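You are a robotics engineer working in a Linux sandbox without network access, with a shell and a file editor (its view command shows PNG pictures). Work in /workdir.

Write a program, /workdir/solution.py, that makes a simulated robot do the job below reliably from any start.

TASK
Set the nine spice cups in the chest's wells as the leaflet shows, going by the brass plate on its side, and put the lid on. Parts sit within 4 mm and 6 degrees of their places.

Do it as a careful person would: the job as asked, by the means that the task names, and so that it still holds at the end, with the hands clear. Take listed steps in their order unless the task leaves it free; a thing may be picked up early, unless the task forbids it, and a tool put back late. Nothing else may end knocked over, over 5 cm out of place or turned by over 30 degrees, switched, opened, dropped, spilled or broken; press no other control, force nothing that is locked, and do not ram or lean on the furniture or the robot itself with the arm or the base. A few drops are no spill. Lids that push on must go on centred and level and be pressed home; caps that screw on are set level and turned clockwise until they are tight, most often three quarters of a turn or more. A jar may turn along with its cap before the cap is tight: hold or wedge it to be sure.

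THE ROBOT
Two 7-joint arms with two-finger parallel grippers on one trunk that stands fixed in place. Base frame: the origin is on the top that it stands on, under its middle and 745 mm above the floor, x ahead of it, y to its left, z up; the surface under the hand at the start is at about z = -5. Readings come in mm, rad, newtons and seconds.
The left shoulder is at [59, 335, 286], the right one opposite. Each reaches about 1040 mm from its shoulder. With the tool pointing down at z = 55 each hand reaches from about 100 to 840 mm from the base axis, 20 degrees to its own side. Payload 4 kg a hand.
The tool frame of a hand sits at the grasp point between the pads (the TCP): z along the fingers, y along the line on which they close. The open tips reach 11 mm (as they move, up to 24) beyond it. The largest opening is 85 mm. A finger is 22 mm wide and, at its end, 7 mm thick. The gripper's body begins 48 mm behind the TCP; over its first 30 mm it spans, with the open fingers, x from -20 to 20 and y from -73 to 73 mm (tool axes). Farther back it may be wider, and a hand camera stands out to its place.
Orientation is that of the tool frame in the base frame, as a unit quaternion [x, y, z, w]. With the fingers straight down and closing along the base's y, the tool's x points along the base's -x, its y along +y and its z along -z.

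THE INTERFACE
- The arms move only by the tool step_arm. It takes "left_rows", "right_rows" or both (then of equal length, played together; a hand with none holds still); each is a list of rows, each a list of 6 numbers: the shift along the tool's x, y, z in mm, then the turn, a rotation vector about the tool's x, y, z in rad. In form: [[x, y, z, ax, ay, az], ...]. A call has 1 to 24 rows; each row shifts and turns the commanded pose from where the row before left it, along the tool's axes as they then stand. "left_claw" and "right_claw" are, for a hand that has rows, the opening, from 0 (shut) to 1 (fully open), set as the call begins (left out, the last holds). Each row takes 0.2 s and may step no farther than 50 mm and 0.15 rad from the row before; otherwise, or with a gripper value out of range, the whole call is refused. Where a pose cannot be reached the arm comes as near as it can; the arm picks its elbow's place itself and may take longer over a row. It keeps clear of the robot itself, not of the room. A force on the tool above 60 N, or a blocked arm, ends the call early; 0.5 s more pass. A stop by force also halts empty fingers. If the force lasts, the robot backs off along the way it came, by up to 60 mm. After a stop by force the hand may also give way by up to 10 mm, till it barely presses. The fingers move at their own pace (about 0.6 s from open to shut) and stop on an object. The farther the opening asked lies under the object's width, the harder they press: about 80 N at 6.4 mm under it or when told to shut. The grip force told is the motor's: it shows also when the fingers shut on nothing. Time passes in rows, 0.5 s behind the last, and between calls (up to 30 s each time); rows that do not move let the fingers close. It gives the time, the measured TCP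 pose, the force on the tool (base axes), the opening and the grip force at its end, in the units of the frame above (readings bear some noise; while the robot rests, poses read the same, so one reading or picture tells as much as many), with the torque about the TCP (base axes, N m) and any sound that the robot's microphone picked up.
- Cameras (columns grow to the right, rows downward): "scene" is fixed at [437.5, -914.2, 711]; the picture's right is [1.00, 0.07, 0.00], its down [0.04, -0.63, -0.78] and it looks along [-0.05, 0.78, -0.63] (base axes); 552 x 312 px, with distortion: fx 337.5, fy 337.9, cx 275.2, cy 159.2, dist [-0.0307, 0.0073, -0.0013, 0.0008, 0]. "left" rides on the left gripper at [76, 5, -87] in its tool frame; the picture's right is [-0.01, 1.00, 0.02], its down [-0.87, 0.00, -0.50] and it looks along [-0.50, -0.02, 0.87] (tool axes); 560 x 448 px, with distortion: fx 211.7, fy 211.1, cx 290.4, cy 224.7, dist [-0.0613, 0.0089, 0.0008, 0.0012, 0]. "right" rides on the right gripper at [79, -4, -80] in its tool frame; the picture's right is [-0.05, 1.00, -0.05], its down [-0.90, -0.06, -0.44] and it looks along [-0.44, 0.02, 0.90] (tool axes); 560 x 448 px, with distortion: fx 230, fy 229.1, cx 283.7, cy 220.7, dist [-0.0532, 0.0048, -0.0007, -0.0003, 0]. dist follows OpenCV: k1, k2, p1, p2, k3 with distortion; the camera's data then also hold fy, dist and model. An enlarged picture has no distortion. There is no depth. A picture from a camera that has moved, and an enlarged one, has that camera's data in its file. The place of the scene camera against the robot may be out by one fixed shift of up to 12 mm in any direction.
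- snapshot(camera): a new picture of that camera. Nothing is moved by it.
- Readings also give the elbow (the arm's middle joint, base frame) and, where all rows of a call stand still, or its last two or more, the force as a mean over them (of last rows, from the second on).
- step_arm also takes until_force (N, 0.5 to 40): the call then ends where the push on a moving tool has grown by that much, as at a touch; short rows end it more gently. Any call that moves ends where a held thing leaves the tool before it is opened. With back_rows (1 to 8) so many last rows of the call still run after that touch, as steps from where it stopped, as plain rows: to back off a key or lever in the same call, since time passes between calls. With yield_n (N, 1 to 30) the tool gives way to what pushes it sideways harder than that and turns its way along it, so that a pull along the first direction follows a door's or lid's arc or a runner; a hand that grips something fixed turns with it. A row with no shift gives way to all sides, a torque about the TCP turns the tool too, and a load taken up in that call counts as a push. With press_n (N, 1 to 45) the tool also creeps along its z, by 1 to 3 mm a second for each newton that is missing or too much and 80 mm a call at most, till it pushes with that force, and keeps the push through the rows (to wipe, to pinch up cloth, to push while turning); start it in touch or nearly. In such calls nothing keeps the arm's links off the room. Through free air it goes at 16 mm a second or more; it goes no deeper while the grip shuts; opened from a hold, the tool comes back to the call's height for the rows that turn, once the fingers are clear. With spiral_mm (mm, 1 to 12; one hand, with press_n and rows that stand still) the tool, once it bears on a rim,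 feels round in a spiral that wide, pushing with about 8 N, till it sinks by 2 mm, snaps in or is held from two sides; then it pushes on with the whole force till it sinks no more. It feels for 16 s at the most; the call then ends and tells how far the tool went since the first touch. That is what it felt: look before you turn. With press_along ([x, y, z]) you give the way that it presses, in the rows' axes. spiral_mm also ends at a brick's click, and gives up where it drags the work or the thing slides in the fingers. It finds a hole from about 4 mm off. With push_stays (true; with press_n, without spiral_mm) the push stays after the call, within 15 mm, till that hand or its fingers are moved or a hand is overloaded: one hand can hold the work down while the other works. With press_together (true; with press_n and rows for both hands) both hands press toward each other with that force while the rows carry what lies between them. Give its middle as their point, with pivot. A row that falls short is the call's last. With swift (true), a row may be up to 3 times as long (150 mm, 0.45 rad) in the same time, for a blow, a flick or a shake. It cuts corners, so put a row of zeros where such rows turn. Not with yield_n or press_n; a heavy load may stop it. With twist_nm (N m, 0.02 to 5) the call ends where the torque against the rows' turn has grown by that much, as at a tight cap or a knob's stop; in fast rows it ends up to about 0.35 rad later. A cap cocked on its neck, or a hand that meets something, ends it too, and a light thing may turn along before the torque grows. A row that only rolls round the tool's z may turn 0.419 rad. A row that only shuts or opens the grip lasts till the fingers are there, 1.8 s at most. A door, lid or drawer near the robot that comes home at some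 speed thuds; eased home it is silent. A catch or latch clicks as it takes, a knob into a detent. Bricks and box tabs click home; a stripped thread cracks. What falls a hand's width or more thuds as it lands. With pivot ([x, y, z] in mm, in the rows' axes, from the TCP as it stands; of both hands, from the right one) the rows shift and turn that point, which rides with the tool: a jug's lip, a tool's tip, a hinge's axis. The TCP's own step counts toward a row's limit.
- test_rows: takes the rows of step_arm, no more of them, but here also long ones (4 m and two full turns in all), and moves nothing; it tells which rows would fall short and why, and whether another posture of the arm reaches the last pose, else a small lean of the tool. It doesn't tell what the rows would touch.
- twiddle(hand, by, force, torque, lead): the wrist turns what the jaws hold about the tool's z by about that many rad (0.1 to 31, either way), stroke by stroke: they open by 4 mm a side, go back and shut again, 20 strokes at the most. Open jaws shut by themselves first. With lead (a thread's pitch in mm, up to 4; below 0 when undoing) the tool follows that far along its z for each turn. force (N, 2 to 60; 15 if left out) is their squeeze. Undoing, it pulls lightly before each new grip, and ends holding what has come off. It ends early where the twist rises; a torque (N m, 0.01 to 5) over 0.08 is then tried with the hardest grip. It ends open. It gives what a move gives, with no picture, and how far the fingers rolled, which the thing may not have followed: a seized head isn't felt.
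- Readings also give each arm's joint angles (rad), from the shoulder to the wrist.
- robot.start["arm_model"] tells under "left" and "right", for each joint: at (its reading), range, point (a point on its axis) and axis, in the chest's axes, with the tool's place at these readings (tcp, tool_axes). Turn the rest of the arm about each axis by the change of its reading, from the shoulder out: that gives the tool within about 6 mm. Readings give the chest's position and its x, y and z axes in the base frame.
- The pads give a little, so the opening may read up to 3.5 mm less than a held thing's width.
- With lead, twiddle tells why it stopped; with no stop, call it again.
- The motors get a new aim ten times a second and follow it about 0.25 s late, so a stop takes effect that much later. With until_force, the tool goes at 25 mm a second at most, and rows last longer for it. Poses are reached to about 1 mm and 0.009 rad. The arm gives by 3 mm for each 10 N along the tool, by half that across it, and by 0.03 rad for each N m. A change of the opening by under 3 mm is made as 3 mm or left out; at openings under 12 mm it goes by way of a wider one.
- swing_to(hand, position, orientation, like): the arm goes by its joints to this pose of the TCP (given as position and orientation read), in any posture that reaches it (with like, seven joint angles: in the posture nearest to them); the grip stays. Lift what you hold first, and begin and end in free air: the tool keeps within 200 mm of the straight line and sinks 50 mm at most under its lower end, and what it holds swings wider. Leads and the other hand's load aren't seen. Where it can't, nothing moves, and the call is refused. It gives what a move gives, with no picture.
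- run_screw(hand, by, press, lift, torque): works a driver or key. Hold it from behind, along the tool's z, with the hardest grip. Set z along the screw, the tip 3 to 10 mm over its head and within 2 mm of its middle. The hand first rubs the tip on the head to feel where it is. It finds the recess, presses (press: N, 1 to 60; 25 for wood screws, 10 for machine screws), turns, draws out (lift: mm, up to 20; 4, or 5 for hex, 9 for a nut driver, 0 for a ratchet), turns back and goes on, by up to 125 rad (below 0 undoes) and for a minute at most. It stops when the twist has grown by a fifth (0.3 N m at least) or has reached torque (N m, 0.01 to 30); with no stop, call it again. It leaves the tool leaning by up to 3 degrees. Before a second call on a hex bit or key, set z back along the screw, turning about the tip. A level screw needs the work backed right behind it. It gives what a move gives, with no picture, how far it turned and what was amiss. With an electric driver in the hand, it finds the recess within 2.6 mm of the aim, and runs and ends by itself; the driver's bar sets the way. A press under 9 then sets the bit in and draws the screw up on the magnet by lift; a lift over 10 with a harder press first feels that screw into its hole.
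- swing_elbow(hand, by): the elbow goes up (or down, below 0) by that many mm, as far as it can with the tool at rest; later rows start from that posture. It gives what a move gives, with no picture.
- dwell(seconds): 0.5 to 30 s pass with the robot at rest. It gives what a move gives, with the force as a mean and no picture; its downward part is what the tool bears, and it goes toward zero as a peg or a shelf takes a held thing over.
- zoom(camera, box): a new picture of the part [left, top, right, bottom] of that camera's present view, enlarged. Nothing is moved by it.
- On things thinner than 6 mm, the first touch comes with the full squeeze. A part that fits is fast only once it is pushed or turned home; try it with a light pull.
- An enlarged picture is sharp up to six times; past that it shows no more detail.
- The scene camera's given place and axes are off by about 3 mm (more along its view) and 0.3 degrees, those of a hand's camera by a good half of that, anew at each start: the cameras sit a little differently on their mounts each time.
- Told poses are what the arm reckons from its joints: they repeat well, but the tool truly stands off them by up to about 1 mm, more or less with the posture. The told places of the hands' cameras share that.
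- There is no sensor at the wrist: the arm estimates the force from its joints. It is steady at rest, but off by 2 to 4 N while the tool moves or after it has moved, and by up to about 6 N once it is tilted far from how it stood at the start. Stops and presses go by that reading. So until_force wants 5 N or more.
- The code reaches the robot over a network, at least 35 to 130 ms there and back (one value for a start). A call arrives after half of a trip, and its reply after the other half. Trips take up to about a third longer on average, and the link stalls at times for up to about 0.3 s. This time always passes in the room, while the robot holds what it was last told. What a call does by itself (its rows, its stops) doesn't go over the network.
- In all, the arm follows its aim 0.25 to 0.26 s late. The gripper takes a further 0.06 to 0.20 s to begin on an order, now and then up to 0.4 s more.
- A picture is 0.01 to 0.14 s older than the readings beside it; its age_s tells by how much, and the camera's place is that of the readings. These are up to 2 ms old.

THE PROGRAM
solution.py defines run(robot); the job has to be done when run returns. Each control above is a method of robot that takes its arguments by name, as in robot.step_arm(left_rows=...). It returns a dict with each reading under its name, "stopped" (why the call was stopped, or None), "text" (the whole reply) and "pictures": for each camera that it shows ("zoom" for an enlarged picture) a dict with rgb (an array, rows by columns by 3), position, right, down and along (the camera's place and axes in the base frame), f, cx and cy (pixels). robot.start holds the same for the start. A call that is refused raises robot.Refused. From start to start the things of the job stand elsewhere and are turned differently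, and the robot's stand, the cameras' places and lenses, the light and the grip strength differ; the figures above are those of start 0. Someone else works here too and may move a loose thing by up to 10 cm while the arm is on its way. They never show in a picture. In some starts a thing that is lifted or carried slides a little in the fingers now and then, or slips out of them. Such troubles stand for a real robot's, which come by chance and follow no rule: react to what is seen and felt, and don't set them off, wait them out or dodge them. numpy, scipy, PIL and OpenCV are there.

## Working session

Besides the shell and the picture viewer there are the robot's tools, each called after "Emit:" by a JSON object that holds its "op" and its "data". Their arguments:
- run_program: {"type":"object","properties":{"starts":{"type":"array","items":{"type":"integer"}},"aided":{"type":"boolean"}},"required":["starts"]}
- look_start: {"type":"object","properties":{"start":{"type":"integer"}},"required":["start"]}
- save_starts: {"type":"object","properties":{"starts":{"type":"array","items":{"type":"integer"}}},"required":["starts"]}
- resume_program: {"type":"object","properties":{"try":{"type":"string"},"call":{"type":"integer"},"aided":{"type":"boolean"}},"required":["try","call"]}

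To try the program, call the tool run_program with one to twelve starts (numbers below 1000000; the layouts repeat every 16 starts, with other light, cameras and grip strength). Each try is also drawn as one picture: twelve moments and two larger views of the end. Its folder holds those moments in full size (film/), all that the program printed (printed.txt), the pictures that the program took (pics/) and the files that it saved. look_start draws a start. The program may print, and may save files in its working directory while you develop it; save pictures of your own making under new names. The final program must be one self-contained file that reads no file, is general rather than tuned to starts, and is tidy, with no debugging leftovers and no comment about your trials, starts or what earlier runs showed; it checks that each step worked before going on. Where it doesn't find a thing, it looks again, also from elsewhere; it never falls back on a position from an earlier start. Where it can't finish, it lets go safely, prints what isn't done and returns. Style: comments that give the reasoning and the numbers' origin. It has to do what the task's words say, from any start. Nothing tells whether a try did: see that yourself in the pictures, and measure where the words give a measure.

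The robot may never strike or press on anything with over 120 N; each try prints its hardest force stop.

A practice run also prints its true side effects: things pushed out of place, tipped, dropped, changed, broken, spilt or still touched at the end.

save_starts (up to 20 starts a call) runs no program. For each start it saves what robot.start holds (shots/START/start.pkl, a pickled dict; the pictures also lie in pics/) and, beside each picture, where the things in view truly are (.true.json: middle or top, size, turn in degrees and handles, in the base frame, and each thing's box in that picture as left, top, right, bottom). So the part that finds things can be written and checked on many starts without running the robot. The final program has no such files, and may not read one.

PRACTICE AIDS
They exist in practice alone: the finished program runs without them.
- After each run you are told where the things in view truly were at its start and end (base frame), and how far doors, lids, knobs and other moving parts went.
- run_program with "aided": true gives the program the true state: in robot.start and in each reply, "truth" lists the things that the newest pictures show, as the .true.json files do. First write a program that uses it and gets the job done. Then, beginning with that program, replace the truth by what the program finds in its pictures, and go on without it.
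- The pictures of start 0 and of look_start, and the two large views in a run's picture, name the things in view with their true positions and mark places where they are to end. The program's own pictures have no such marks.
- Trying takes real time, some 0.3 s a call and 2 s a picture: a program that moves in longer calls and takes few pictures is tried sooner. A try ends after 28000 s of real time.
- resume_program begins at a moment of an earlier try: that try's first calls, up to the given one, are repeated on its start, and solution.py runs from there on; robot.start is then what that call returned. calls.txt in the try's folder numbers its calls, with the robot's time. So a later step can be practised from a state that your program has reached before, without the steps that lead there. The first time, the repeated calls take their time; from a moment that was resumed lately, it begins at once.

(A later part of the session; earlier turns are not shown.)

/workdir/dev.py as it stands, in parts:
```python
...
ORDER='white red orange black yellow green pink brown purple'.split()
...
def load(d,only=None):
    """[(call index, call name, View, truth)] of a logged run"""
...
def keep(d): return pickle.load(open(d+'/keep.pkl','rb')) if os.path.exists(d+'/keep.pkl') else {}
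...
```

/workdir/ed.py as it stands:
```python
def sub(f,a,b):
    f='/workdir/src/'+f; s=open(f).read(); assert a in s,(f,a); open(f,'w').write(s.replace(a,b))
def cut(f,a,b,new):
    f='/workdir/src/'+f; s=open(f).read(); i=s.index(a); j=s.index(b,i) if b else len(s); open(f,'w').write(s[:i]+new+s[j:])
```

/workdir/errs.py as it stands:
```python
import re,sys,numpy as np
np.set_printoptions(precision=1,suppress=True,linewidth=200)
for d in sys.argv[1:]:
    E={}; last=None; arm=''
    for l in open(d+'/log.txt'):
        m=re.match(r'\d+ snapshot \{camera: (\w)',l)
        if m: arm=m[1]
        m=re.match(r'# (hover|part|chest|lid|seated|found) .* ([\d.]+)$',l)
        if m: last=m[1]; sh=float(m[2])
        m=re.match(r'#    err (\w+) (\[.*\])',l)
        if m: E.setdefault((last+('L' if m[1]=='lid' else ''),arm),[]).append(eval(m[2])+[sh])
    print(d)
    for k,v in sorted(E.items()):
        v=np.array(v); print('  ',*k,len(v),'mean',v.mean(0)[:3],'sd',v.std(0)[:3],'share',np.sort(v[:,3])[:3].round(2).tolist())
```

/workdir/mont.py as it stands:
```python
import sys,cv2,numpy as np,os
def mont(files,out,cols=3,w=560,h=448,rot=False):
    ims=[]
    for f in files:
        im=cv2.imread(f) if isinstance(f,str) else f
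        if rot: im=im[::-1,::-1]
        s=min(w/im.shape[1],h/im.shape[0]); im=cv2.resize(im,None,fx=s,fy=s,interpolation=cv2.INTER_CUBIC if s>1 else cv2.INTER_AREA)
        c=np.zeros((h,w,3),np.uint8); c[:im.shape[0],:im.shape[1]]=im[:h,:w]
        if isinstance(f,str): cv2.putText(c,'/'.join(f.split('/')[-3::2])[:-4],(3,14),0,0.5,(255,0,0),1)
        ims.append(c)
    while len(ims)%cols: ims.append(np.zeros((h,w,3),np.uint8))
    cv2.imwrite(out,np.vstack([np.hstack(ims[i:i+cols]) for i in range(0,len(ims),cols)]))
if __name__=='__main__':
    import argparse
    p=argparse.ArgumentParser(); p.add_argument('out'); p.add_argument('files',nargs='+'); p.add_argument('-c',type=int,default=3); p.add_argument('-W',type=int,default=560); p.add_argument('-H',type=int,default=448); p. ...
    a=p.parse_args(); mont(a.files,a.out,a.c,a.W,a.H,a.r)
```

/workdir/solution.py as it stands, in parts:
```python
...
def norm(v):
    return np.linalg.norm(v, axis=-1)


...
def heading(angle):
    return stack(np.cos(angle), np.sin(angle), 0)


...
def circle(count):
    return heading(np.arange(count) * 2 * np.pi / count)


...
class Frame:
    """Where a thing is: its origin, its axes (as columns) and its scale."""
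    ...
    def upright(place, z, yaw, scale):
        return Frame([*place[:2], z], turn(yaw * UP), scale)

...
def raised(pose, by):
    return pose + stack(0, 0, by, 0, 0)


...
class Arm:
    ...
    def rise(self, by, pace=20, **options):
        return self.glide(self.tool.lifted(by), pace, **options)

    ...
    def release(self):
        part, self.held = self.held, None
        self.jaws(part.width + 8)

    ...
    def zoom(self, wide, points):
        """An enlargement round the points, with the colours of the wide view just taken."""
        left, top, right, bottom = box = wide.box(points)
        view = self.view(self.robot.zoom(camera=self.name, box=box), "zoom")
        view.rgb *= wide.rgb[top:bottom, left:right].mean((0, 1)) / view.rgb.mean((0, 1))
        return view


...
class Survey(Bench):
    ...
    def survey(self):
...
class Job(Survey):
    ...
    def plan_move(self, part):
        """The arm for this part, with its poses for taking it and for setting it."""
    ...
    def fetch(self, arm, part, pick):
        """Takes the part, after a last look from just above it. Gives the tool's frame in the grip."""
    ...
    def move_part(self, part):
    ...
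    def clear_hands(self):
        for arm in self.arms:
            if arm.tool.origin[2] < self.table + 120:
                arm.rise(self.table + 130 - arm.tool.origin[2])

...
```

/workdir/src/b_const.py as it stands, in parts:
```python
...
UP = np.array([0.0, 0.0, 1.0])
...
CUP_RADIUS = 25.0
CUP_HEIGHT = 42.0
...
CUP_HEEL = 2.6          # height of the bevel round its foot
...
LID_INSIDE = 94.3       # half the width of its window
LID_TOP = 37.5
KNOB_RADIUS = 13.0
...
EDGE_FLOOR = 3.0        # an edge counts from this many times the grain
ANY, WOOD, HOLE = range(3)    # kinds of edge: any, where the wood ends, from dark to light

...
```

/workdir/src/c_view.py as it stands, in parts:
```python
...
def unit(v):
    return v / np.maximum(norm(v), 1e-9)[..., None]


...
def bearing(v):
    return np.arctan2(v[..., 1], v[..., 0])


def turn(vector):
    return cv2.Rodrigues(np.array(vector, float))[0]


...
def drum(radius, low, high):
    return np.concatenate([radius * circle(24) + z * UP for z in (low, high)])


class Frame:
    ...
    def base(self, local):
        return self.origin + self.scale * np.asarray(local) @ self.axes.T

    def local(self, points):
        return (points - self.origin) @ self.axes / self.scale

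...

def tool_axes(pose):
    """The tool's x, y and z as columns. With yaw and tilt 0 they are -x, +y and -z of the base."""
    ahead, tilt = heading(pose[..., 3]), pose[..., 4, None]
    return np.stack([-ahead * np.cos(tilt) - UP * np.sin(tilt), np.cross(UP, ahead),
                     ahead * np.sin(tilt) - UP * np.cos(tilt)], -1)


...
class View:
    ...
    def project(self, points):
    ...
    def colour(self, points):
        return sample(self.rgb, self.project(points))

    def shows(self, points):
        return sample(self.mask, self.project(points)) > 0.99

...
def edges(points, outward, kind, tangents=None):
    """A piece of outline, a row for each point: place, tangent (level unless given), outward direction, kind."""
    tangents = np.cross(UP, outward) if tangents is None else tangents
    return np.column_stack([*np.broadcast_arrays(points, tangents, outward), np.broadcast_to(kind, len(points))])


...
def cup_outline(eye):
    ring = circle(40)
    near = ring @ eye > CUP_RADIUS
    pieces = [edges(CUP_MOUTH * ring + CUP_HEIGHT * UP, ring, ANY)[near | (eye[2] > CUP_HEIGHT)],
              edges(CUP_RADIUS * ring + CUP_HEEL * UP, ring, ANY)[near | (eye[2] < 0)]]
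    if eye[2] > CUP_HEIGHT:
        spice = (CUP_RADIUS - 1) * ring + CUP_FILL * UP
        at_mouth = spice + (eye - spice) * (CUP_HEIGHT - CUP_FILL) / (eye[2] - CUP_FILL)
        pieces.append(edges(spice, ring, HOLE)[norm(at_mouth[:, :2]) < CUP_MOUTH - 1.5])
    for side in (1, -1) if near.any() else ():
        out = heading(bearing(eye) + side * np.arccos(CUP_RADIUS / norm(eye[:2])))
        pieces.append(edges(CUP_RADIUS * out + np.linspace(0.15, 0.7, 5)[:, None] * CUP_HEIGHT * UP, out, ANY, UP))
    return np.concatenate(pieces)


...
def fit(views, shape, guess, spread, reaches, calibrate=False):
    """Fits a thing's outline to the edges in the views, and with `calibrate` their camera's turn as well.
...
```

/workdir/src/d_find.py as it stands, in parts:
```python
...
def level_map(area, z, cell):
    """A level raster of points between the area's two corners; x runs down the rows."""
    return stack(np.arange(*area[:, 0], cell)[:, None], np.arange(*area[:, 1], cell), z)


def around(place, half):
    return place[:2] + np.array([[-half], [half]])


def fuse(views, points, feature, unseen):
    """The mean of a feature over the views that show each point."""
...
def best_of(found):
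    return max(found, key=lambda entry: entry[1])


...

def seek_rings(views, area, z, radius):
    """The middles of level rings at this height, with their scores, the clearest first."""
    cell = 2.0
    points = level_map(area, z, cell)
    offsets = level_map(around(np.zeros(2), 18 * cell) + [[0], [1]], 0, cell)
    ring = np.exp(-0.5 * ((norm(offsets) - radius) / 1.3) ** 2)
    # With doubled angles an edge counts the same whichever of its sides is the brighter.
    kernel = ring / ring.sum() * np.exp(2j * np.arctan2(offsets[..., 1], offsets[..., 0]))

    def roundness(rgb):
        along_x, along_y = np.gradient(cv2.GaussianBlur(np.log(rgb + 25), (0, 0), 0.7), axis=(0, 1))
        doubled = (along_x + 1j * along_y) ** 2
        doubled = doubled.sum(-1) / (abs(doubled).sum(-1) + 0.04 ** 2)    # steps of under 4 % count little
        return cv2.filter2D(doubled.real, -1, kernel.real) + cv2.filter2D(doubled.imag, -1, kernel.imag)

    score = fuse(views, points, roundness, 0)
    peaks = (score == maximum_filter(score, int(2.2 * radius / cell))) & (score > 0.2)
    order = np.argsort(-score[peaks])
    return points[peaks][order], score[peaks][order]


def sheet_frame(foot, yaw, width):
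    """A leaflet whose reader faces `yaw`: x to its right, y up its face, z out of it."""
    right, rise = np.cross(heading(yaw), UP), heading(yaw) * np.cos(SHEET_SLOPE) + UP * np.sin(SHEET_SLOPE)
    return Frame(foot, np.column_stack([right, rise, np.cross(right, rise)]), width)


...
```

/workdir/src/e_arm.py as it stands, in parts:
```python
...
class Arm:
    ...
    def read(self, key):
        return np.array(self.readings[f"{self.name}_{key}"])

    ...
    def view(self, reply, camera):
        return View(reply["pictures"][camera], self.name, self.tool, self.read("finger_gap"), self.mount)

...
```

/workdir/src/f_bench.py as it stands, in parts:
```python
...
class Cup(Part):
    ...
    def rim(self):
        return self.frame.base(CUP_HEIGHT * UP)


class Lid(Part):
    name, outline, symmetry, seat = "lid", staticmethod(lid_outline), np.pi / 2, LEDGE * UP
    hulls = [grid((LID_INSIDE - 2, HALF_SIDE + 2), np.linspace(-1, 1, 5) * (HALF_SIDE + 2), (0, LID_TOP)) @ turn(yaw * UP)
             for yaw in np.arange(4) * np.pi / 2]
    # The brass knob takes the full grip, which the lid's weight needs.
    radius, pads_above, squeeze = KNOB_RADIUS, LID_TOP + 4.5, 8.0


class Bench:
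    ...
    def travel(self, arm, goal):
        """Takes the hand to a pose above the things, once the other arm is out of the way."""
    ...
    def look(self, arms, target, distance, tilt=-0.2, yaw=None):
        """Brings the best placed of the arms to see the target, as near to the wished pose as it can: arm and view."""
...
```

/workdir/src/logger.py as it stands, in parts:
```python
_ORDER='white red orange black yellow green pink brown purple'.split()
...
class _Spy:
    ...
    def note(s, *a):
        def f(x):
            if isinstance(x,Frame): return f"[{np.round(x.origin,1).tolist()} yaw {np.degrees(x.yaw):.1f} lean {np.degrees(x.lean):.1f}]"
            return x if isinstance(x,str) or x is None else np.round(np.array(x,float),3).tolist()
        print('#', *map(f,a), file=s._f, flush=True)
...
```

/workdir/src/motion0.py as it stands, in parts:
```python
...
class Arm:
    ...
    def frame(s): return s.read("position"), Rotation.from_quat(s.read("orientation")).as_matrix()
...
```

View /workdir/tmp/m.png

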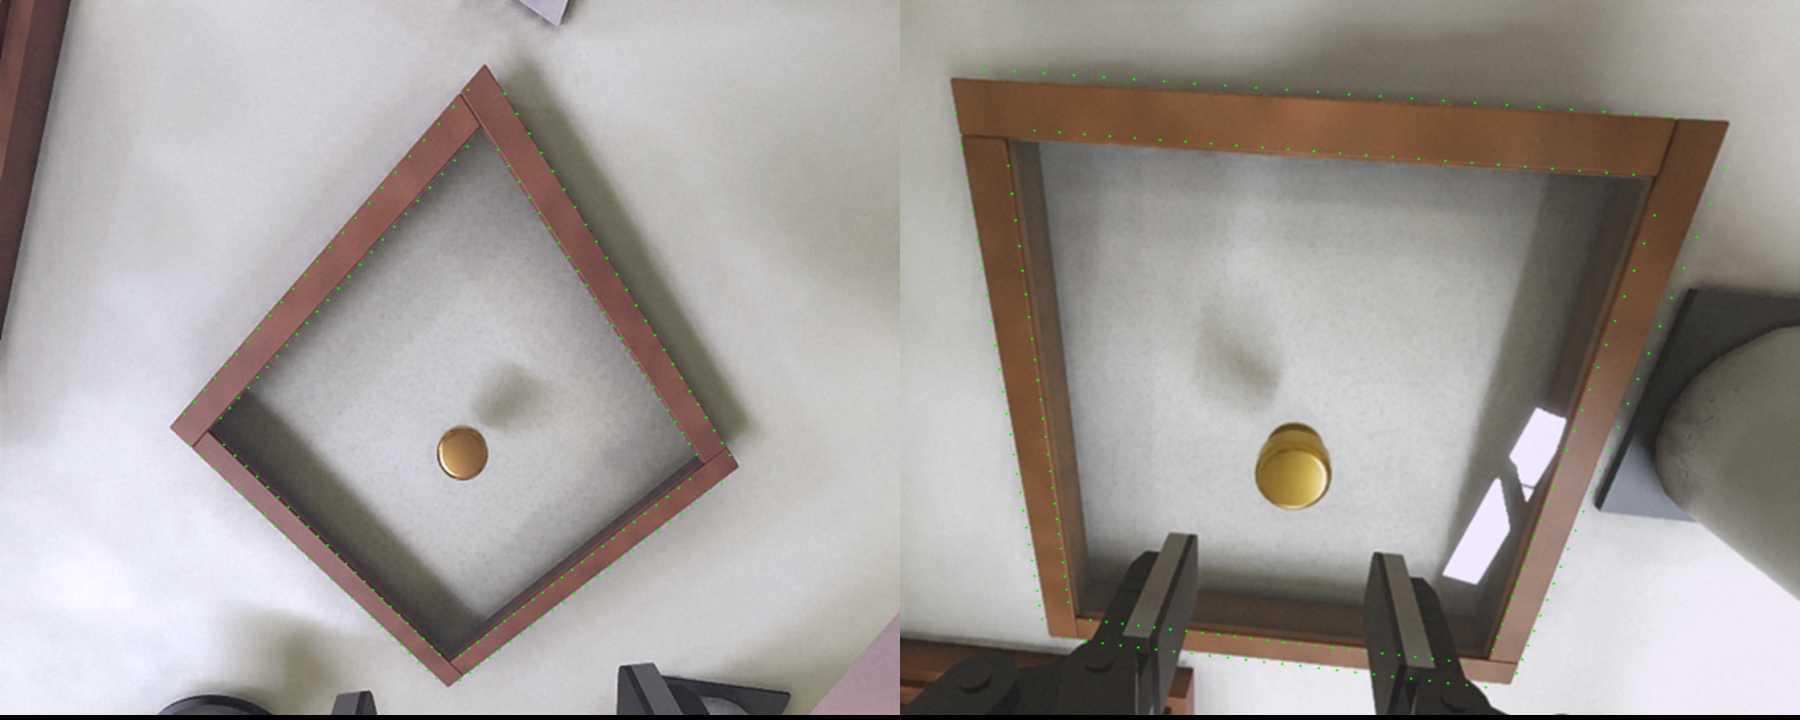

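```bash
cd /workdir && sed -i 's/^LID_TOP = 37.5/LID_TOP = 36.3/' src/b_const.py && sed -i 's/LID_TOP + 4.5, 8.0/LID_TOP + 2, 8.0/' src/f_bench.py && cat > src/run_drops.py <<'EOF'

def run(robot):
    J=Job(robot); globals()['_job']=J
    J.survey(); T=_spy._now; rng=np.random.default_rng(int(J.chest.origin[0]))
    for k,cup in enumerate(J.cups):
      try:
        for c,n in zip(J.cups,_ORDER):
            if not c.seated: c.frame=Frame.upright(T[n]['centre'],J.table,0,J.scale)
        if k<3:
            J.move_part(cup); continue
        if T[_ORDER[k]]['tilt']>3: continue
        arm,pick,place=J.plan_move(cup); J.fetch(arm,cup,pick); arm.rise(J.lift)
        if k%2: goal=raised(place,J.lift-6); goal[:2]=J.cups[k//3%3].rim[:2]*.5+place[:2]*.5+rng.normal(0,14,2)
        else:
            o=min((c for c in J.cups if c is not cup and not c.seated),key=lambda c:norm(c.rim-cup.rim))
            goal=arm.pose; goal[:2]=o.rim[:2]+rng.uniform(22,42)*heading(rng.uniform(0,7))[:2]
        J.travel(arm,goal); arm.release(); robot.dwell(seconds=2); note('DROP',_ORDER[k],cup.frame.origin)
        J.clear_hands(); at=np.r_[cup.frame.origin[:2],J.table+25]
        for tilt in (-0.15,-0.65):
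            arm,wide=J.look([arm],at,330,tilt); arm.zoom(wide,at+150*circle(8))
      except Setback as s:
        note('SETBACK',str(s)); print(k,s)
        for a in J.arms:
            if a.held: a.release()
        J.clear_hands()
EOF
cat > build.sh <<'EOF'
#!/bin/bash
cd /workdir && cat src/[a-z]_*.py $@ src/logger.py > solution.py && python3 -m py_compile solution.py && wc -l solution.py
EOF
./build.sh src/run_drops.py
```

```text
1367 solution.py
```

Emit:
{"op": "run_program", "data": {"starts": [14,15,16,18], "aided": true}}

```text
start 14: the program ran to its end; ended at 259 s after 203 calls; force stops 0; side effects: none; picture: runs/011_start14/film.png
truly, at the start (base frame, mm): wooden spice chest middle [433.0, -194.0, 15.0], turned 2.0 degrees; yellow turmeric cup middle [125.0, 15.0, 22.0], turned -141.0 degrees; red chilli powder cup middle [240.0, 145.0, 22.0], turned -55.0 degrees; black mustard seed cup middle [107.0, -147.0, 22.0], turned 83.0 degrees; brown cumin cup middle [345.0, 208.0, 22.0], turned -114.0 degrees; white urad dal cup middle [268.0, 54.0, 22.0], turned 22.0 degrees; green cardamom cup middle [72.0, 181.0, 22.0], turned -85.0 degrees; orange masoor dal cup middle [430.0, 27.0, 22.0], turned 92.0 degrees; pink rock salt cup middle [400.0, 150.0, 22.0], turned -76.0 degrees; purple dried kokum cup middle [327.0, -16.0, 22.0], turned 134.0 degrees; spice chest lid middle [420.0, -505.0, 31.0], turned -84.0 degrees; leaflet middle [690.0, -153.0, 140.0], turned -80.0 degrees
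truly, at the end (base frame, mm): wooden spice chest middle [434.0, -194.0, 15.0], turned 2.0 degrees; yellow turmeric cup middle [125.0, 15.0, 22.0], turned -141.0 degrees; red chilli powder cup middle [431.0, -124.0, 29.0], turned -20.0 degrees; black mustard seed cup middle [412.0, -248.0, 53.0], turned -72.0 degrees; brown cumin cup middle [437.0, -191.0, 40.0], turned -99.0 degrees; white urad dal cup middle [362.0, -128.0, 29.0], turned 24.0 degrees; green cardamom cup middle [503.0, -195.0, 40.0], turned -58.0 degrees; orange masoor dal cup middle [502.0, -123.0, 29.0], turned 92.0 degrees; pink rock salt cup middle [489.0, 255.0, 27.0], turned -69.0 degrees; purple dried kokum cup middle [317.0, -2.0, 22.0], turned 136.0 degrees; spice chest lid middle [420.0, -505.0, 31.0], turned -84.0 degrees; leaflet middle [690.0, -153.0, 140.0], turned -80.0 degrees
survey t=67.8 chest [ 0.4  0.1 -0.4] yaw -0.4 cups [2.3 1.9 2.5 2.4 1.9 2.3 2.  2.  1.9]
4 neither hand can take it and set it
8 it slipped out of the fingers

start 15: the program ran to its end; ended at 338 s after 244 calls; force stops 0; side effects: none; picture: runs/011_start15/film.png
truly, at the start (base frame, mm): wooden spice chest middle [290.0, -246.0, 6.0], turned 67.0 degrees; yellow turmeric cup middle [363.0, 7.0, 13.0], turned -139.0 degrees; red chilli powder cup middle [61.0, -94.0, 13.0], turned 125.0 degrees; black mustard seed cup middle [565.0, 107.0, 13.0], turned -83.0 degrees; brown cumin cup middle [189.0, 127.0, 13.0], turned -117.0 degrees; white urad dal cup middle [263.0, 142.0, 13.0], turned -45.0 degrees; green cardamom cup middle [189.0, -54.0, 13.0], turned -41.0 degrees; orange masoor dal cup middle [382.0, 136.0, 13.0], turned 51.0 degrees; pink rock salt cup middle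 [370.0, 249.0, 13.0], turned -14.0 degrees; purple dried kokum cup middle [280.0, 4.0, 13.0], turned -48.0 degrees; spice chest lid middle [236.0, -514.0, 21.0], turned -91.0 degrees; leaflet middle [646.0, -160.0, 127.0], turned -87.0 degrees
truly, at the end (base frame, mm): wooden spice chest middle [290.0, -247.0, 6.0], turned 67.0 degrees; yellow turmeric cup middle [237.0, -52.0, 17.0], turned 100.0 degrees; red chilli powder cup middle [233.0, -223.0, 18.0], turned 57.0 degrees; black mustard seed cup middle [256.0, -285.0, 39.0], turned -33.0 degrees; brown cumin cup middle [316.0, -189.0, 28.0], turned -24.0 degrees; white urad dal cup middle [209.0, -280.0, 18.0], turned -46.0 degrees; green cardamom cup middle [291.0, -249.0, 28.0], turned -98.0 degrees; orange masoor dal cup middle [257.0, -167.0, 18.0], turned 50.0 degrees; pink rock salt cup middle [314.0, 94.0, 13.0], turned 164.0 degrees; purple dried kokum cup middle [251.0, 38.0, 13.0], turned -76.0 degrees; spice chest lid middle [236.0, -514.0, 21.0], turned -91.0 degrees; leaflet middle [646.0, -160.0, 127.0], turned -87.0 degrees
survey t=98.9 chest [ 0.4  0.9 -2.2] yaw 0.6 cups [0.9 0.3 1.9 1.4 0.9 0.5 1.2 0.2 0.7]

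start 16: the program ran to its end; ended at 287 s after 220 calls; force stops 0; side effects: none; picture: runs/011_start16/film.png
truly, at the start (base frame, mm): wooden spice chest middle [338.0, -205.0, 9.0], turned 64.0 degrees; yellow turmeric cup middle [265.0, 11.0, 16.0], turned -171.0 degrees; red chilli powder cup middle [337.0, 327.0, 16.0], turned 91.0 degrees; black mustard seed cup middle [91.0, 51.0, 16.0], turned -125.0 degrees; brown cumin cup middle [21.0, 162.0, 16.0], turned -131.0 degrees; white urad dal cup middle [272.0, 91.0, 16.0], turned 146.0 degrees; green cardamom cup middle [168.0, 163.0, 16.0], turned 150.0 degrees; orange masoor dal cup middle [371.0, 59.0, 16.0], turned 33.0 degrees; pink rock salt cup middle [397.0, 179.0, 16.0], turned -69.0 degrees; purple dried kokum cup middle [181.0, -43.0, 16.0], turned -113.0 degrees; spice chest lid middle [510.0, -435.0, 24.0], turned -161.0 degrees; leaflet middle [650.0, -5.0, 131.0], turned -56.0 degrees
truly, at the end (base frame, mm): wooden spice chest middle [339.0, -205.0, 9.0], turned 64.0 degrees; yellow turmeric cup middle [293.0, 46.0, 16.0], turned 178.0 degrees; red chilli powder cup middle [282.0, -178.0, 21.0], turned 94.0 degrees; black mustard seed cup middle [320.0, -222.0, 43.0], turned -118.0 degrees; brown cumin cup middle [353.0, -177.0, 43.0], turned -165.0 degrees; white urad dal cup middle [254.0, -234.0, 21.0], turned 142.0 degrees; green cardamom cup middle [391.0, -234.0, 35.0], turned -94.0 degrees; orange masoor dal cup middle [309.0, -121.0, 21.0], turned 29.0 degrees; pink rock salt cup middle [227.0, -56.0, 16.0], turned -22.0 degrees; purple dried kokum cup middle [75.0, 7.0, 20.0], turned -172.0 degrees; spice chest lid middle [510.0, -435.0,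 24.0], turned -161.0 degrees; leaflet middle [650.0, -5.0, 131.0], turned -56.0 degrees
survey t=66.7 chest [-0.7 -0.1 -0.6] yaw -0.2 cups [0.5 0.2 0.6 0.8 0.8 1.  1.  0.7 1.2]
4 neither hand can take it and set it

start 18: the program ran to its end; ended at 2 s after 1 calls; force stops 0; side effects: none; picture: runs/011_start18/film.png
truly, at the start (base frame, mm): wooden spice chest middle [355.0, -289.0, 9.0], turned -110.0 degrees; yellow turmeric cup middle [457.0, 88.0, 16.0], turned -25.0 degrees; red chilli powder cup middle [363.0, -65.0, 16.0], turned 13.0 degrees; black mustard seed cup middle [359.0, 53.0, 16.0], turned -98.0 degrees; brown cumin cup middle [246.0, 29.0, 16.0], turned 2.0 degrees; white urad dal cup middle [344.0, 255.0, 16.0], turned 151.0 degrees; green cardamom cup middle [432.0, -92.0, 16.0], turned 161.0 degrees; orange masoor dal cup middle [181.0, 114.0, 16.0], turned -112.0 degrees; pink rock salt cup middle [107.0, -103.0, 16.0], turned -6.0 degrees; purple dried kokum cup middle [259.0, -102.0, 16.0], turned -75.0 degrees; spice chest lid middle [197.0, -581.0, 25.0], turned 79.0 degrees; leaflet middle [641.0, -223.0, 134.0], turned -80.0 degrees
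truly, at the end (base frame, mm): wooden spice chest middle [355.0, -289.0, 9.0], turned -110.0 degrees; yellow turmeric cup middle [457.0, 88.0, 16.0], turned -25.0 degrees; red chilli powder cup middle [363.0, -65.0, 16.0], turned 13.0 degrees; black mustard seed cup middle [359.0, 53.0, 16.0], turned -98.0 degrees; brown cumin cup middle [246.0, 29.0, 16.0], turned 2.0 degrees; white urad dal cup middle [344.0, 255.0, 16.0], turned 151.0 degrees; green cardamom cup middle [432.0, -92.0, 16.0], turned 161.0 degrees; orange masoor dal cup middle [181.0, 114.0, 16.0], turned -112.0 degrees; pink rock salt cup middle [107.0, -103.0, 16.0], turned -6.0 degrees; purple dried kokum cup middle [259.0, -102.0, 16.0], turned -75.0 degrees; spice chest lid middle [197.0, -581.0, 25.0], turned 79.0 degrees; leaflet middle [641.0, -223.0, 134.0], turned -80.0 degrees
 File "solution.py", line 702, in glide
    return self.play([tool.stepped(change * (row + 1) / rows) for row in range(rows)], **options)
           ~~~~~~~~~^^^^^^^^^^^^^^^^^^^^^^^^^^^^^^^^^^^^^^^^^^^^^^^^^^^^^^^^^^^^^^^^^^^^^^^^^^^^^
  File "solution.py", line 684, in play
    if self.step(rows, **options):
       ~~~~~~~~~^^^^^^^^^^^^^^^^^
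  File "solution.py", line 675, in step
    raise Setback(f"the {self.name} arm cannot reach so far")
<run_path>.Setback: the left arm cannot reach so far
```

```bash
cd /workdir && head -3 runs/011_start18/log.txt | cut -c1-300; python3 - <<'EOF'
import pickle,glob,numpy as np
for d in sorted(glob.glob('runs/0*')):
    try: r=pickle.load(open(d+'/log.pkl','rb'))[0][2]
    except: continue
    if d[5:8] in('009','006','007','008'): continue
    print(d[5:],r['left_position'],r['right_position'])
EOF
for s in 14 15 16; do grep -B8 DROP runs/011_start$s/log.txt | grep -E "DROP|>" | awk '/DROP/{print last} />/{last=$0}' | cut -c8-; done; grep "# plan \[" runs/011_start1[46]/log.txt | cut -c1-170;  python3 errs.py runs/011_start1[456]
```

```text
1 step_arm {left_rows: 4, left_claw: 1.0} t=1.5 p=[541.0,-24.7,398.7] F=[0.6,1.0,-1.4] g=85.1/0.0 q=[0.6,0.9,0.0,0.2,0.0,2.1,2.5] !! left hand out of reach, approached as far as the arm can: row 4 (row 4: joint 6 at its end (1 is at the shoulder); short by 32.0 mm and 0.0 rad)
# Traceback (most recent call last):
  File "solution.py", line 1360, in run
004_start1 [166.9, 662.0, 352.0] [375.4, 10.2, 297.0]
004_start4 [441.3, 130.0, 255.0] [486.7, -241.9, 273.2]
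005_start0 [424.4, 177.9, 299.1] [436.3, -144.3, 249.7]
005_start2 [375.3, -19.4, 265.2] [442.1, -574.1, 243.1]
005_start3 [464.9, 590.8, 305.0] [372.0, 56.5, 282.8]
005_start5 [454.8, 419.4, 267.8] [375.7, -14.1, 288.2]
005_start6 [452.0, 302.4, 259.3] [446.4, -112.2, 323.0]
005_start7 [451.5, 302.7, 307.2] [535.5, -92.8, 251.9]
005_start8 [375.8, 5.7, 258.5] [380.7, -511.2, 330.6]
005_start9 [469.7, 494.5, 336.5] [374.4, 39.4, 240.7]
010_start10 [473.2, 267.0, 323.4] [448.0, -104.0, 272.0]
010_start11 [478.1, 495.7, 342.4] [375.4, 29.5, 315.7]
010_start12 [404.8, 217.5, 334.2] [429.8, -163.3, 322.4]
010_start13 [426.1, 337.2, 263.9] [373.5, -44.4, 326.9]
011_start14 [445.9, 111.9, 263.6] [516.5, -325.5, 301.5]
011_start15 [376.3, -4.5, 243.7] [462.3, -619.9, 241.0]
011_start16 [431.3, 162.4, 258.4] [493.3, -226.2, 263.4]
011_start18 [542.5, -25.3, 309.3] [414.5, -627.8, 306.3]
 black [434.0, -192.0, 46.0] yaw 24.0 tilt 75
 green [459.0, -135.0, 74.0] yaw -69.0 tilt 0
 pink [489.0, 255.0, 27.0] yaw -69.0 tilt 90
 brown [437.0, -191.0, 40.0] yaw -99.0 tilt 31
 black [258.0, -273.0, 39.0] yaw -21.0 tilt 0
 yellow [232.0, 16.0, 17.0] yaw -78.0 tilt 90
 green [283.0, -209.0, 47.0] yaw -88.0 tilt 29
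 pink [314.0, 93.0, 13.0] yaw 163.0 tilt 180
 brown [316.0, -189.0, 28.0] yaw -24.0 tilt 33
 yellow [237.0, -52.0, 17.0] yaw 100.0 tilt 90
 black [320.0, -222.0, 43.0] yaw -118.0 tilt 0
 green [362.0, -177.0, 47.0] yaw 93.0 tilt 90
 purple [179.0, -43.0, 16.0] yaw -113.0 tilt 0
 brown [353.0, -177.0, 43.0] yaw -165.0 tilt 0
 purple [71.0, 6.0, 19.0] yaw -172.0 tilt 90
runs/011_start14/log.txt:# plan [3.42, 5.094] left [268.0, 54.0, 43.095, 1.44, 0.0] [362.251, -126.66, 49.584, 1.468, 0.0]
runs/011_start14/log.txt:# plan [5.598, 7.017] left [241.441, 143.559, 44.72, 2.356, 0.175] [431.669, -124.848, 52.284, 3.047, 0.175]
runs/011_start14/log.txt:# plan [3.319, 3.571] left [430.0, 27.0, 43.095, 3.011, 0.0] [500.602, -121.512, 50.871, 2.918, 0.0]
runs/011_start14/log.txt:# plan [3.618, 7.695] left [107.0, -147.0, 43.095, 1.963, 0.0] [366.029, -194.983, 50.998, 1.861, 0.0]
runs/011_start14/log.txt:# plan [inf, inf] left [125.0, 15.0, 43.095, 0.0, 0.0] [435.215, -192.988, 51.111, 0.029, 0.0]
runs/011_start14/log.txt:# plan [12.365, 6.357] right [72.0, 181.0, 43.095, 3.665, 0.0] [504.402, -190.992, 51.111, 3.956, 0.0]
runs/011_start14/log.txt:# plan [3.253, 7.191] left [400.0, 150.0, 43.095, 2.618, 0.0] [368.025, -264.17, 51.585, 2.647, 0.0]
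runs/011_start14/log.txt:# plan [4.828, inf] left [346.241, 209.617, 44.72, 4.058, 0.175] [437.682, -260.191, 52.411, 4.479, 0.175]
runs/011_start14/log.txt:# plan [5.393, 3.588] right [327.0, -16.0, 43.095, 4.189, 0.0] [506.397, -260.178, 51.109, 4.61, 0.0]
runs/011_start16/log.txt:# plan [3.586, 7.344] left [272.0, 91.0, 37.215, 4.058, 0.0] [254.166, -233.424, 43.037, 3.994, 0.0]
runs/011_start16/log.txt:# plan [5.394, 13.37] left [337.0, 327.0, 37.215, 4.189, 0.0] [283.101, -177.583, 44.096, 4.26, 0.0]
runs/011_start16/log.txt:# plan [3.249, 4.555] left [371.0, 59.0, 37.215, 4.32, 0.0] [309.802, -121.296, 44.321, 4.26, 0.0]
runs/011_start16/log.txt:# plan [7.242, 6.462] right [93.217, 51.0, 38.825, 3.142, 0.175] [314.033, -260.487, 45.967, 2.954, 0.175]
runs/011_start16/log.txt:# plan [inf, inf] left [265.0, 11.0, 37.215, 0.0, 0.0] [338.837, -204.141, 44.57, -0.057, 0.0]
runs/011_start16/log.txt:# plan [7.406, 3.365] right [168.0, 163.0, 37.215, 2.225, 0.0] [365.819, -148.208, 44.57, 2.561, 0.0]
runs/011_start16/log.txt:# plan [3.85, 7.16] left [397.0, 179.0, 37.215, 1.702, 0.0] [367.788, -287.054, 44.141, 1.645, 0.0]
runs/011_start16/log.txt:# plan [10.109, 6.628] right [23.198, 161.711, 38.825, 3.011, 0.175] [396.449, -232.569, 45.536, 2.43, 0.175]
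runs/011_start16/log.txt:# plan [4.845, 5.096] left [179.0, -43.0, 37.215, 3.011, 0.0] [421.751, -175.19, 44.23, 3.739, 0.0]
runs/011_start14
   chest l 9 mean [ 0.3  0.6 -0. ] sd [0.8 0.4 0.2] share [0.58, 0.62, 0.68]
   hover l 6 mean [ 0.1 -0.8  0.7] sd [0.6 0.4 0.2] share [0.81, 0.91, 0.96]
   hover r 2 mean [ 0.6 -0.5  1.4] sd [0.1 0.2 0. ] share [0.91, 0.96]
   part l 6 mean [-0.1 -0.5  0.3] sd [0.3 0.3 0.3] share [0.97, 0.98, 0.99]
   seated l 3 mean [ 0.1 -0.7  0.2] sd [0.6 0.2 0.1] share [0.92, 0.94, 0.98]
runs/011_start15
   chest l 9 mean [-0.  -0.3 -0.2] sd [0.3 0.4 0.1] share [0.82, 0.86, 0.87]
   hover l 8 mean [ 0.2  0.1 -0.4] sd [0.3 0.3 0.3] share [0.81, 0.86, 0.88]
   hover r 1 mean [-0.8  0.   0. ] sd [0. 0. 0.] share [0.89]
   part l 6 mean [0.  0.1 0.1] sd [0.3 0.4 0.2] share [0.92, 0.97, 0.97]
   seated l 3 mean [ 0.8 -0.3  1.1] sd [0.  0.4 0.1] share [0.95, 0.95, 1.0]
runs/011_start16
   chest l 9 mean [-0.1  1.1  0.2] sd [0.3 0.4 0.1] share [0.76, 0.82, 0.83]
   hover l 5 mean [ 0.6  0.2 -0. ] sd [0.5 0.5 0.3] share [0.8, 0.94, 0.96]
   hover r 3 mean [-0.7 -0.9 -0. ] sd [0.3 0.  0.2] share [0.83, 0.94, 0.95]
   part l 6 mean [1.3 0.  0.1] sd [0.2 0.3 0.2] share [0.98, 1.0, 1.0]
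   seated l 3 mean [1.4 0.2 1.2] sd [0.5 0.3 0. ] share [0.95, 0.98, 0.98]
```

```bash
cd /workdir && cat >> dev.py <<'EOF'
def drops(d):
    """(name, place, [zoom views], truth) after each forced drop"""
    txt=open(d+'/log.txt').read()
    for m in re.finditer(r'# DROP (\w+) (\[.*\])',txt):
        z=[int(x) for x in re.findall(r'\n(\d+) zoom',txt[m.end():])[:2]]
        L={x[0]:x for x in load(d,(z[0],z[1]))}
        yield m[1],np.array(eval(m[2])),[L[i][2] for i in z],[L[i][3] for i in z]
EOF
cat > tmp/t2.py <<'EOF'
from dev import *
ims=[]
for s in (14,15,16):
    for k,at,views,Ts in drops(f'runs/011_start{s}'):
        for v,T in zip(views,Ts):
            p=v.project(np.array(T[k]['centre'])); ims.append(cv2.getRectSubPix(np.clip(v.rgb[:,:,::-1],0,255).astype(np.uint8),(150,150),tuple(map(float,np.clip(p,0,v.size-1)))))
        print(s,k,at.round(),[T[k]['centre'] for T in Ts],T[k]['tilt'])
mont.mont(ims,'tmp/m.png',8,225,225)
EOF
python3 - < tmp/t2.py
```

```text
14 black [ 433. -154.   70.] [[434.0, -192.0, 46.0], [434.0, -192.0, 46.0]] 75
14 green [ 459. -144.   69.] [[459.0, -135.0, 74.0], [459.0, -135.0, 74.0]] 0
14 pink [382. 215.  70.] [[489.0, 255.0, 27.0], [489.0, 255.0, 27.0]] 90
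14 brown [ 460. -200.   72.] [[437.0, -191.0, 40.0], [437.0, -191.0, 40.0]] 31
15 black [ 254. -263.   54.] [[258.0, -273.0, 39.0], [258.0, -273.0, 39.0]] 0
15 yellow [263. -14.  56.] [[232.0, 16.0, 17.0], [232.0, 16.0, 17.0]] 90
15 green [ 278. -205.   55.] [[283.0, -209.0, 47.0], [283.0, -209.0, 47.0]] 29
15 pink [214. 121.  56.] [[314.0, 93.0, 13.0], [314.0, 93.0, 13.0]] 180
15 brown [ 300. -214.   54.] [[316.0, -189.0, 28.0], [316.0, -189.0, 28.0]] 33
15 purple [268.  35.  57.] [[251.0, 38.0, 13.0], [251.0, 38.0, 13.0]] 0
16 black [ 299. -227.   60.] [[320.0, -222.0, 43.0], [320.0, -222.0, 43.0]] 0
16 green [ 320. -166.   59.] [[362.0, -177.0, 47.0], [362.0, -177.0, 47.0]] 90
16 pink [257. -23.  60.] [[228.0, -47.0, 16.0], [228.0, -47.0, 16.0]] 0
16 brown [ 352. -177.   60.] [[353.0, -177.0, 43.0], [353.0, -177.0, 43.0]] 0
16 purple [238. -25.  60.] [[75.0, 7.0, 20.0], [75.0, 7.0, 20.0]] 90
```

View /workdir/tmp/m.png

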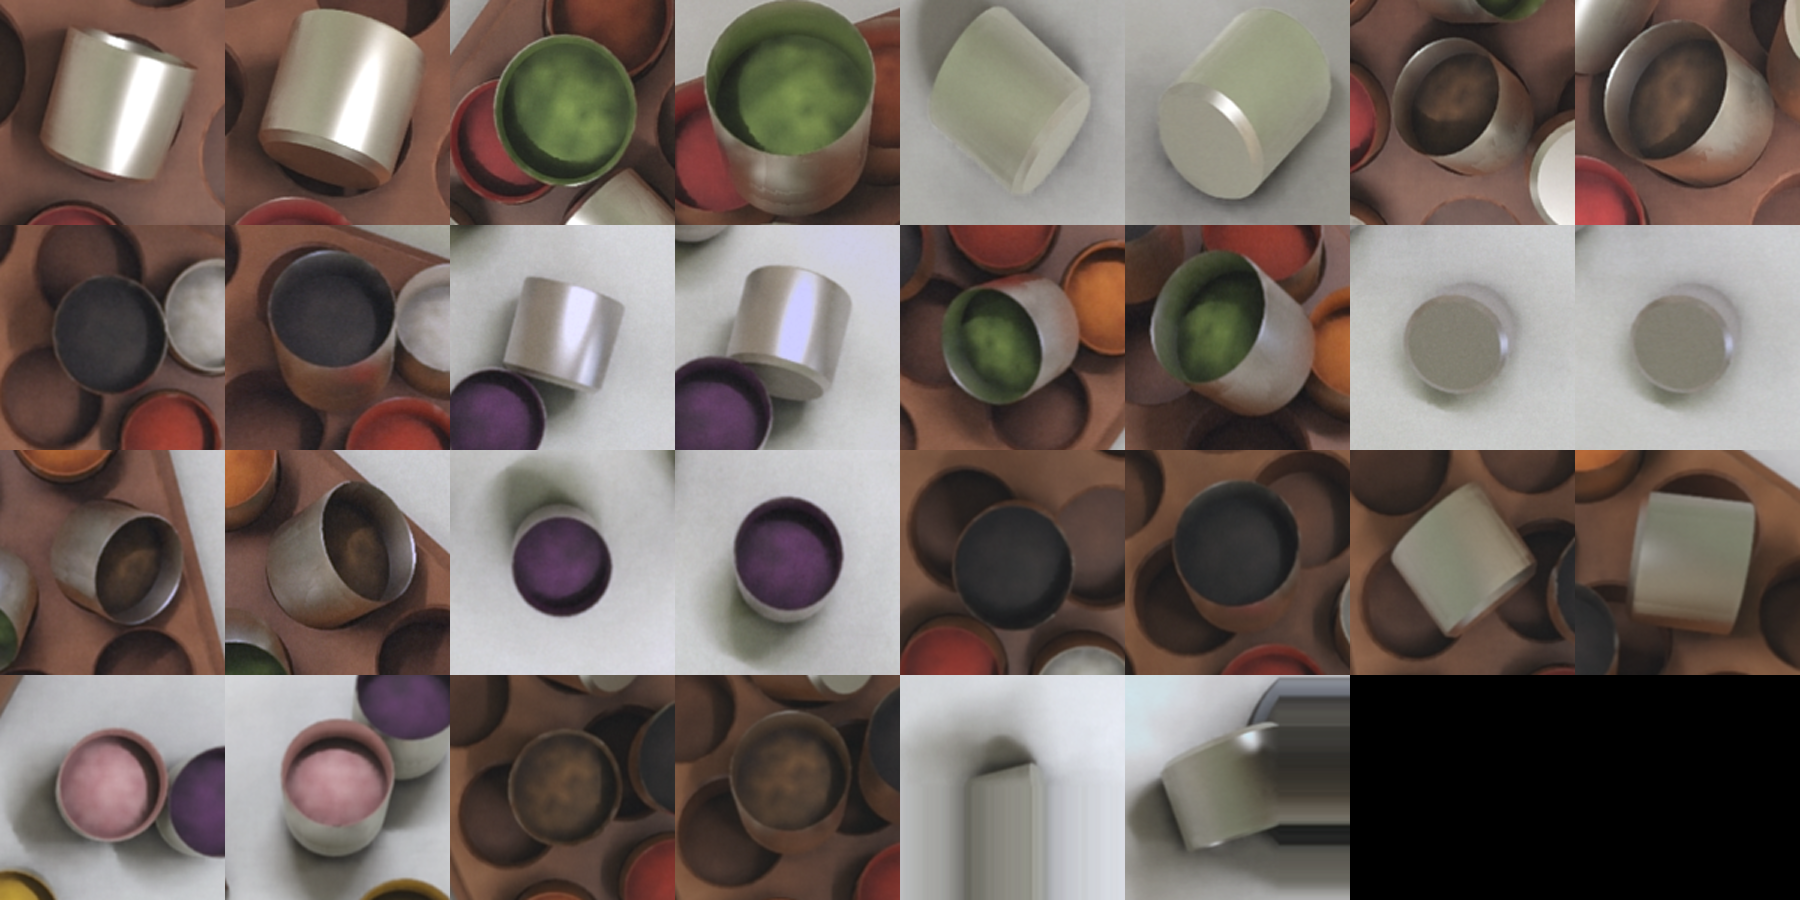

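```bash
cd /workdir && cat > tmp/t.py <<'EOF'
from ed import *
cut('d_find.py','def seek_rings(','def sheet_frame(','''def edge_angles(rgb):
    """The direction across the edge at each cell, as a complex number of doubled angle: either side may be the brighter."""
    along_x, along_y = np.gradient(cv2.GaussianBlur(np.log(rgb + 25), (0, 0), 0.7), axis=(0, 1))
    doubled = (along_x + 1j * along_y) ** 2
    return doubled.sum(-1) / (abs(doubled).sum(-1) + 0.04 ** 2)    # steps of under 4 % count little


def match_outline(angles, points, tangents):
    """For each cell of a map of edge angles, how well a flat outline fits when it is centred there (up to 1)."""
    offsets = level_map(around(np.zeros(2), 20 * CELL) + [[0], [1]], 0, CELL)
    weights = np.exp(-0.5 * (norm(offsets[:, :, None, :2] - points[:, :2]) / 1.4) ** 2)
    kernel = -weights @ np.exp(2j * bearing(tangents)) / weights.sum()
    return cv2.filter2D(angles.real, -1, kernel.real) + cv2.filter2D(angles.imag, -1, kernel.imag)


def peaks(score, apart):
    """The indices of a score map's peaks that lie this many mm apart, the highest first."""
    found = np.argwhere((score == maximum_filter(score, int(2 * apart / CELL))) & (score > 0.2))
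    return tuple(found[np.argsort(-score[tuple(found.T)])].T)


def seek_rings(views, area, z, radius):
    """The middles of level rings at this height, with their scores, the clearest first."""
    points, ring = level_map(area, z, CELL), circle(80)
    score = fuse(views, points, lambda rgb: match_outline(edge_angles(rgb), radius * ring, np.cross(UP, ring)), 0)
    best = peaks(score, 1.1 * radius)
    return points[best], score[best]


def seek_fallen(view, area, z, scale):
    """Likely frames of cups in any attitude, in a view from above. They all have their middles at this height."""
    points, eye = level_map(area, z, CELL), (view.camera.origin[2] - z) * UP
    angles = edge_angles(view.colour(points)) * view.shows(points)
    # A cup looks much the same wherever it lies if its attitude is counted from the line of sight.
    attitudes = [turn(lean * way) for lean in np.radians(np.arange(0, 181, 12)) for way in circle(int(30 * np.sin(lean)) + 1)]
    scores = []
    for axes in attitudes:
        cup = cup_frame(np.zeros(3), axes, scale)
        outline = cup_outline(cup.local(eye))
        rays = [cup.base(outline[:, :3] + k * outline[:, 3:6]) - eye for k in (0, 1)]
        flat, onward = (-ray * eye[2] / ray[:, 2:] for ray in rays)
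        scores.append(match_outline(angles, flat, onward - flat))
    found = []
    for index in zip(*peaks(np.max(scores, 0), 6)):
        sight = unit(view.camera.origin - points[index])
        axes = attitudes[np.argmax([score[index] for score in scores])]
        found.append(cup_frame(points[index], turn(np.cross(UP, sight)) @ axes, scale))
    return found


''')
sub('b_const.py','ANY, WOOD, HOLE =','CELL = 2.0              # of the maps in which cups are sought\nANY, WOOD, HOLE =')
sub('c_view.py','''def tool_axes(pose):''','''def cup_frame(middle, axes, scale):
    return Frame(middle - axes[:, 2] * scale * CUP_HEIGHT / 2, axes, scale)


def tool_axes(pose):''')
sub('c_view.py','''    if eye[2] > CUP_HEIGHT:
''','''    if eye[2] < 0:
        pieces.append(edges((CUP_RADIUS - CUP_HEEL) * ring, ring, ANY))
    if eye[2] > CUP_HEIGHT:
''')
sub('c_view.py','np.linspace(0.15, 0.7, 5)[:, None] * CUP_HEIGHT','np.linspace(0.15, 0.85, 8)[:, None] * CUP_HEIGHT')
EOF
python3 - < tmp/t.py
cat > tmp/t2.py <<'EOF'
from dev import *
ims=[]
mid=lambda f:f.base(21*UP)
for s in (14,15,16):
    d=f'runs/011_start{s}'; K=keep(d); sc=K['scale']
    for k,at,views,Ts in drops(d):
        T=Ts[-1]; t0=time.time(); others=np.array([T[n]['centre'] for n in ORDER if n!=k]); c=np.array(T[k]['centre'])
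        C=seek_fallen(views[0],around(at,170),K['table']+35,sc); t1=time.time()
        v=views[0]; clear=lambda f: norm(v.project(others)-v.project(mid(f))).min()*330/v.focal[0]>25
        C=[f for f in C if clear(f)]
        rank=[i for i,f in enumerate(C) if norm(v.project(c)-v.project(mid(f)))*330/v.focal[0]<7]
        R=[]
        for f in C[:12]:
            f1,s1=fit(views[:1],cup_outline,f,[15,15,15,.2,.2,0,0],(5,3,1.5))
            both=[fit(views,cup_outline,cup_frame(mid(f1),f1.axes*sg,sc),[8,8,8,.2,.2,0,0],(6,3,1.5)) for sg in (1,[1,-1,-1])]
            f2,s2=best_of(both)
            if norm(others-mid(f2)).min()>40*sc and f2.base(drum(25,0,42))[:,2].min()>K['table']-5: R.append((round(s2,2),round(min(b[1] for b in both),2),round(s1,2),round(norm(mid(f1)-c)),round(norm(mid(f2)-c)),round(np.degrees(f2.lean))))
        R.sort(reverse=True)
        print(s,k,T[k]['tilt'],'rank',rank[:2],len(C),str(np.array(R[:4]).tolist()).replace('.0','').replace(', ',' '),round(t1-t0,1),round(time.time()-t1,1))
EOF
python3 - < tmp/t2.py
```

```text
14 black 75 rank [5] 124 [[0.62 0.61 0.81 239 233 67] [0.51 0.47 0.58 156 154 118] [0.5 0.42 0.39 5 5 172] [0.49 0.44 0.69 73 73 160]] 4.6 2.3
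14 green 0 rank [] 132 [[0.61 0.46 0.68 115 119 16] [0.57 0.52 0.66 142 141 20] [0.52 0.48 0.75 87 87 8] [0.35 0.32 0.58 79 75 105]] 4.5 1.5
14 pink 90 rank [4] 29 [[0.84 0.81 0.96 3 2 90] [0.45 0.42 0.61 19 22 89] [0.38 0.35 0.51 18 12 171] [0.38 0.26 0.56 57 53 98]] 3.8 1.6
14 brown 31 rank [2] 163 [[0.9 0.69 0.96 2 2 32] [0.51 0.5 0.7 10 12 133] [0.48 0.46 0.78 98 99 11] [0.47 0.35 0.79 70 72 18]] 3.8 2.4
15 black 0 rank [4] 112 [[0.72 0.63 0.68 2 1 0] [0.37 0.34 0.41 116 109 68] [0.33 0.32 0.47 111 108 68] [0.31 0.18 0.53 193 189 71]] 3.8 1.3
15 yellow 90 rank [] 82 [[0.63 0.51 0.65 232 231 105] [0.5 0.35 0.48 167 166 88] [0.44 0.27 0.61 160 160 105] [0.43 0.29 0.57 136 136 105]] 3.4 1.5
15 green 29 rank [5] 85 [[0.95 0.76 0.85 3 0 29] [0.56 0.5 0.54 87 89 13] [0.49 0.39 0.54 60 63 78] [0.42 0.37 0.59 65 67 99]] 4.6 2.0
15 pink 180 rank [1] 43 [[0.85 0.64 0.83 3 4 178] [0.79 0.64 0.58 214 215 102] [0.78 0.77 0.52 286 288 105] [0.68 0.63 0.51 37 32 157]] 3.6 1.3
15 brown 33 rank [] 98 [[0.76 0.54 0.51 160 158 109] [0.66 0.65 0.66 8 8 19] [0.6 0.57 0.55 130 137 173] [0.57 0.45 0.58 14 8 18]] 4.4 2.3
15 purple 0 rank [0] 49 [[0.53 0.47 0.65 134 132 68] [0.41 0.38 0.46 51 52 84] [0.36 0.34 0.52 127 125 77] [0.36 0.33 0.26 47 46 93]] 4.5 1.6
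16 black 0 rank [4] 80 [[0.69 0.69 0.67 4 1 0] [0.41 0.4 0.45 143 146 72] [0.41 0.34 0.44 127 129 104] [0.38 0.33 0.57 146 145 103]] 4.5 2.1
16 green 90 rank [3] 89 [[0.52 0.51 0.59 63 65 174] [0.47 0.36 0.51 74 81 68] [0.46 0.36 0.52 116 115 68] [0.38 0.38 0.39 24 17 165]] 4.7 2.3
16 pink 0 rank [1] 67 [[0.77 0.76 1 2 2 168] [0.67 0.62 0.68 10 6 4] [0.53 0.5 0.67 160 160 95] [0.49 0.46 0.49 163 168 119]] 4.2 1.7
16 brown 0 rank [3] 85 [[0.86 0.8 0.86 9 3 1] [0.54 0.38 0.57 109 108 68] [0.47 0.46 0.5 51 49 71] [0.35 0.25 0.59 85 87 106]] 4.4 2.1
16 purple 90 rank [61] 66 [[0.37 0.36 0.43 273 272 84] [0.35 0.34 0.4 226 220 87] [0.35 0.29 0.51 205 205 89] [0.31 0.3 0.43 209 208 87]] 3.7 2.0
```

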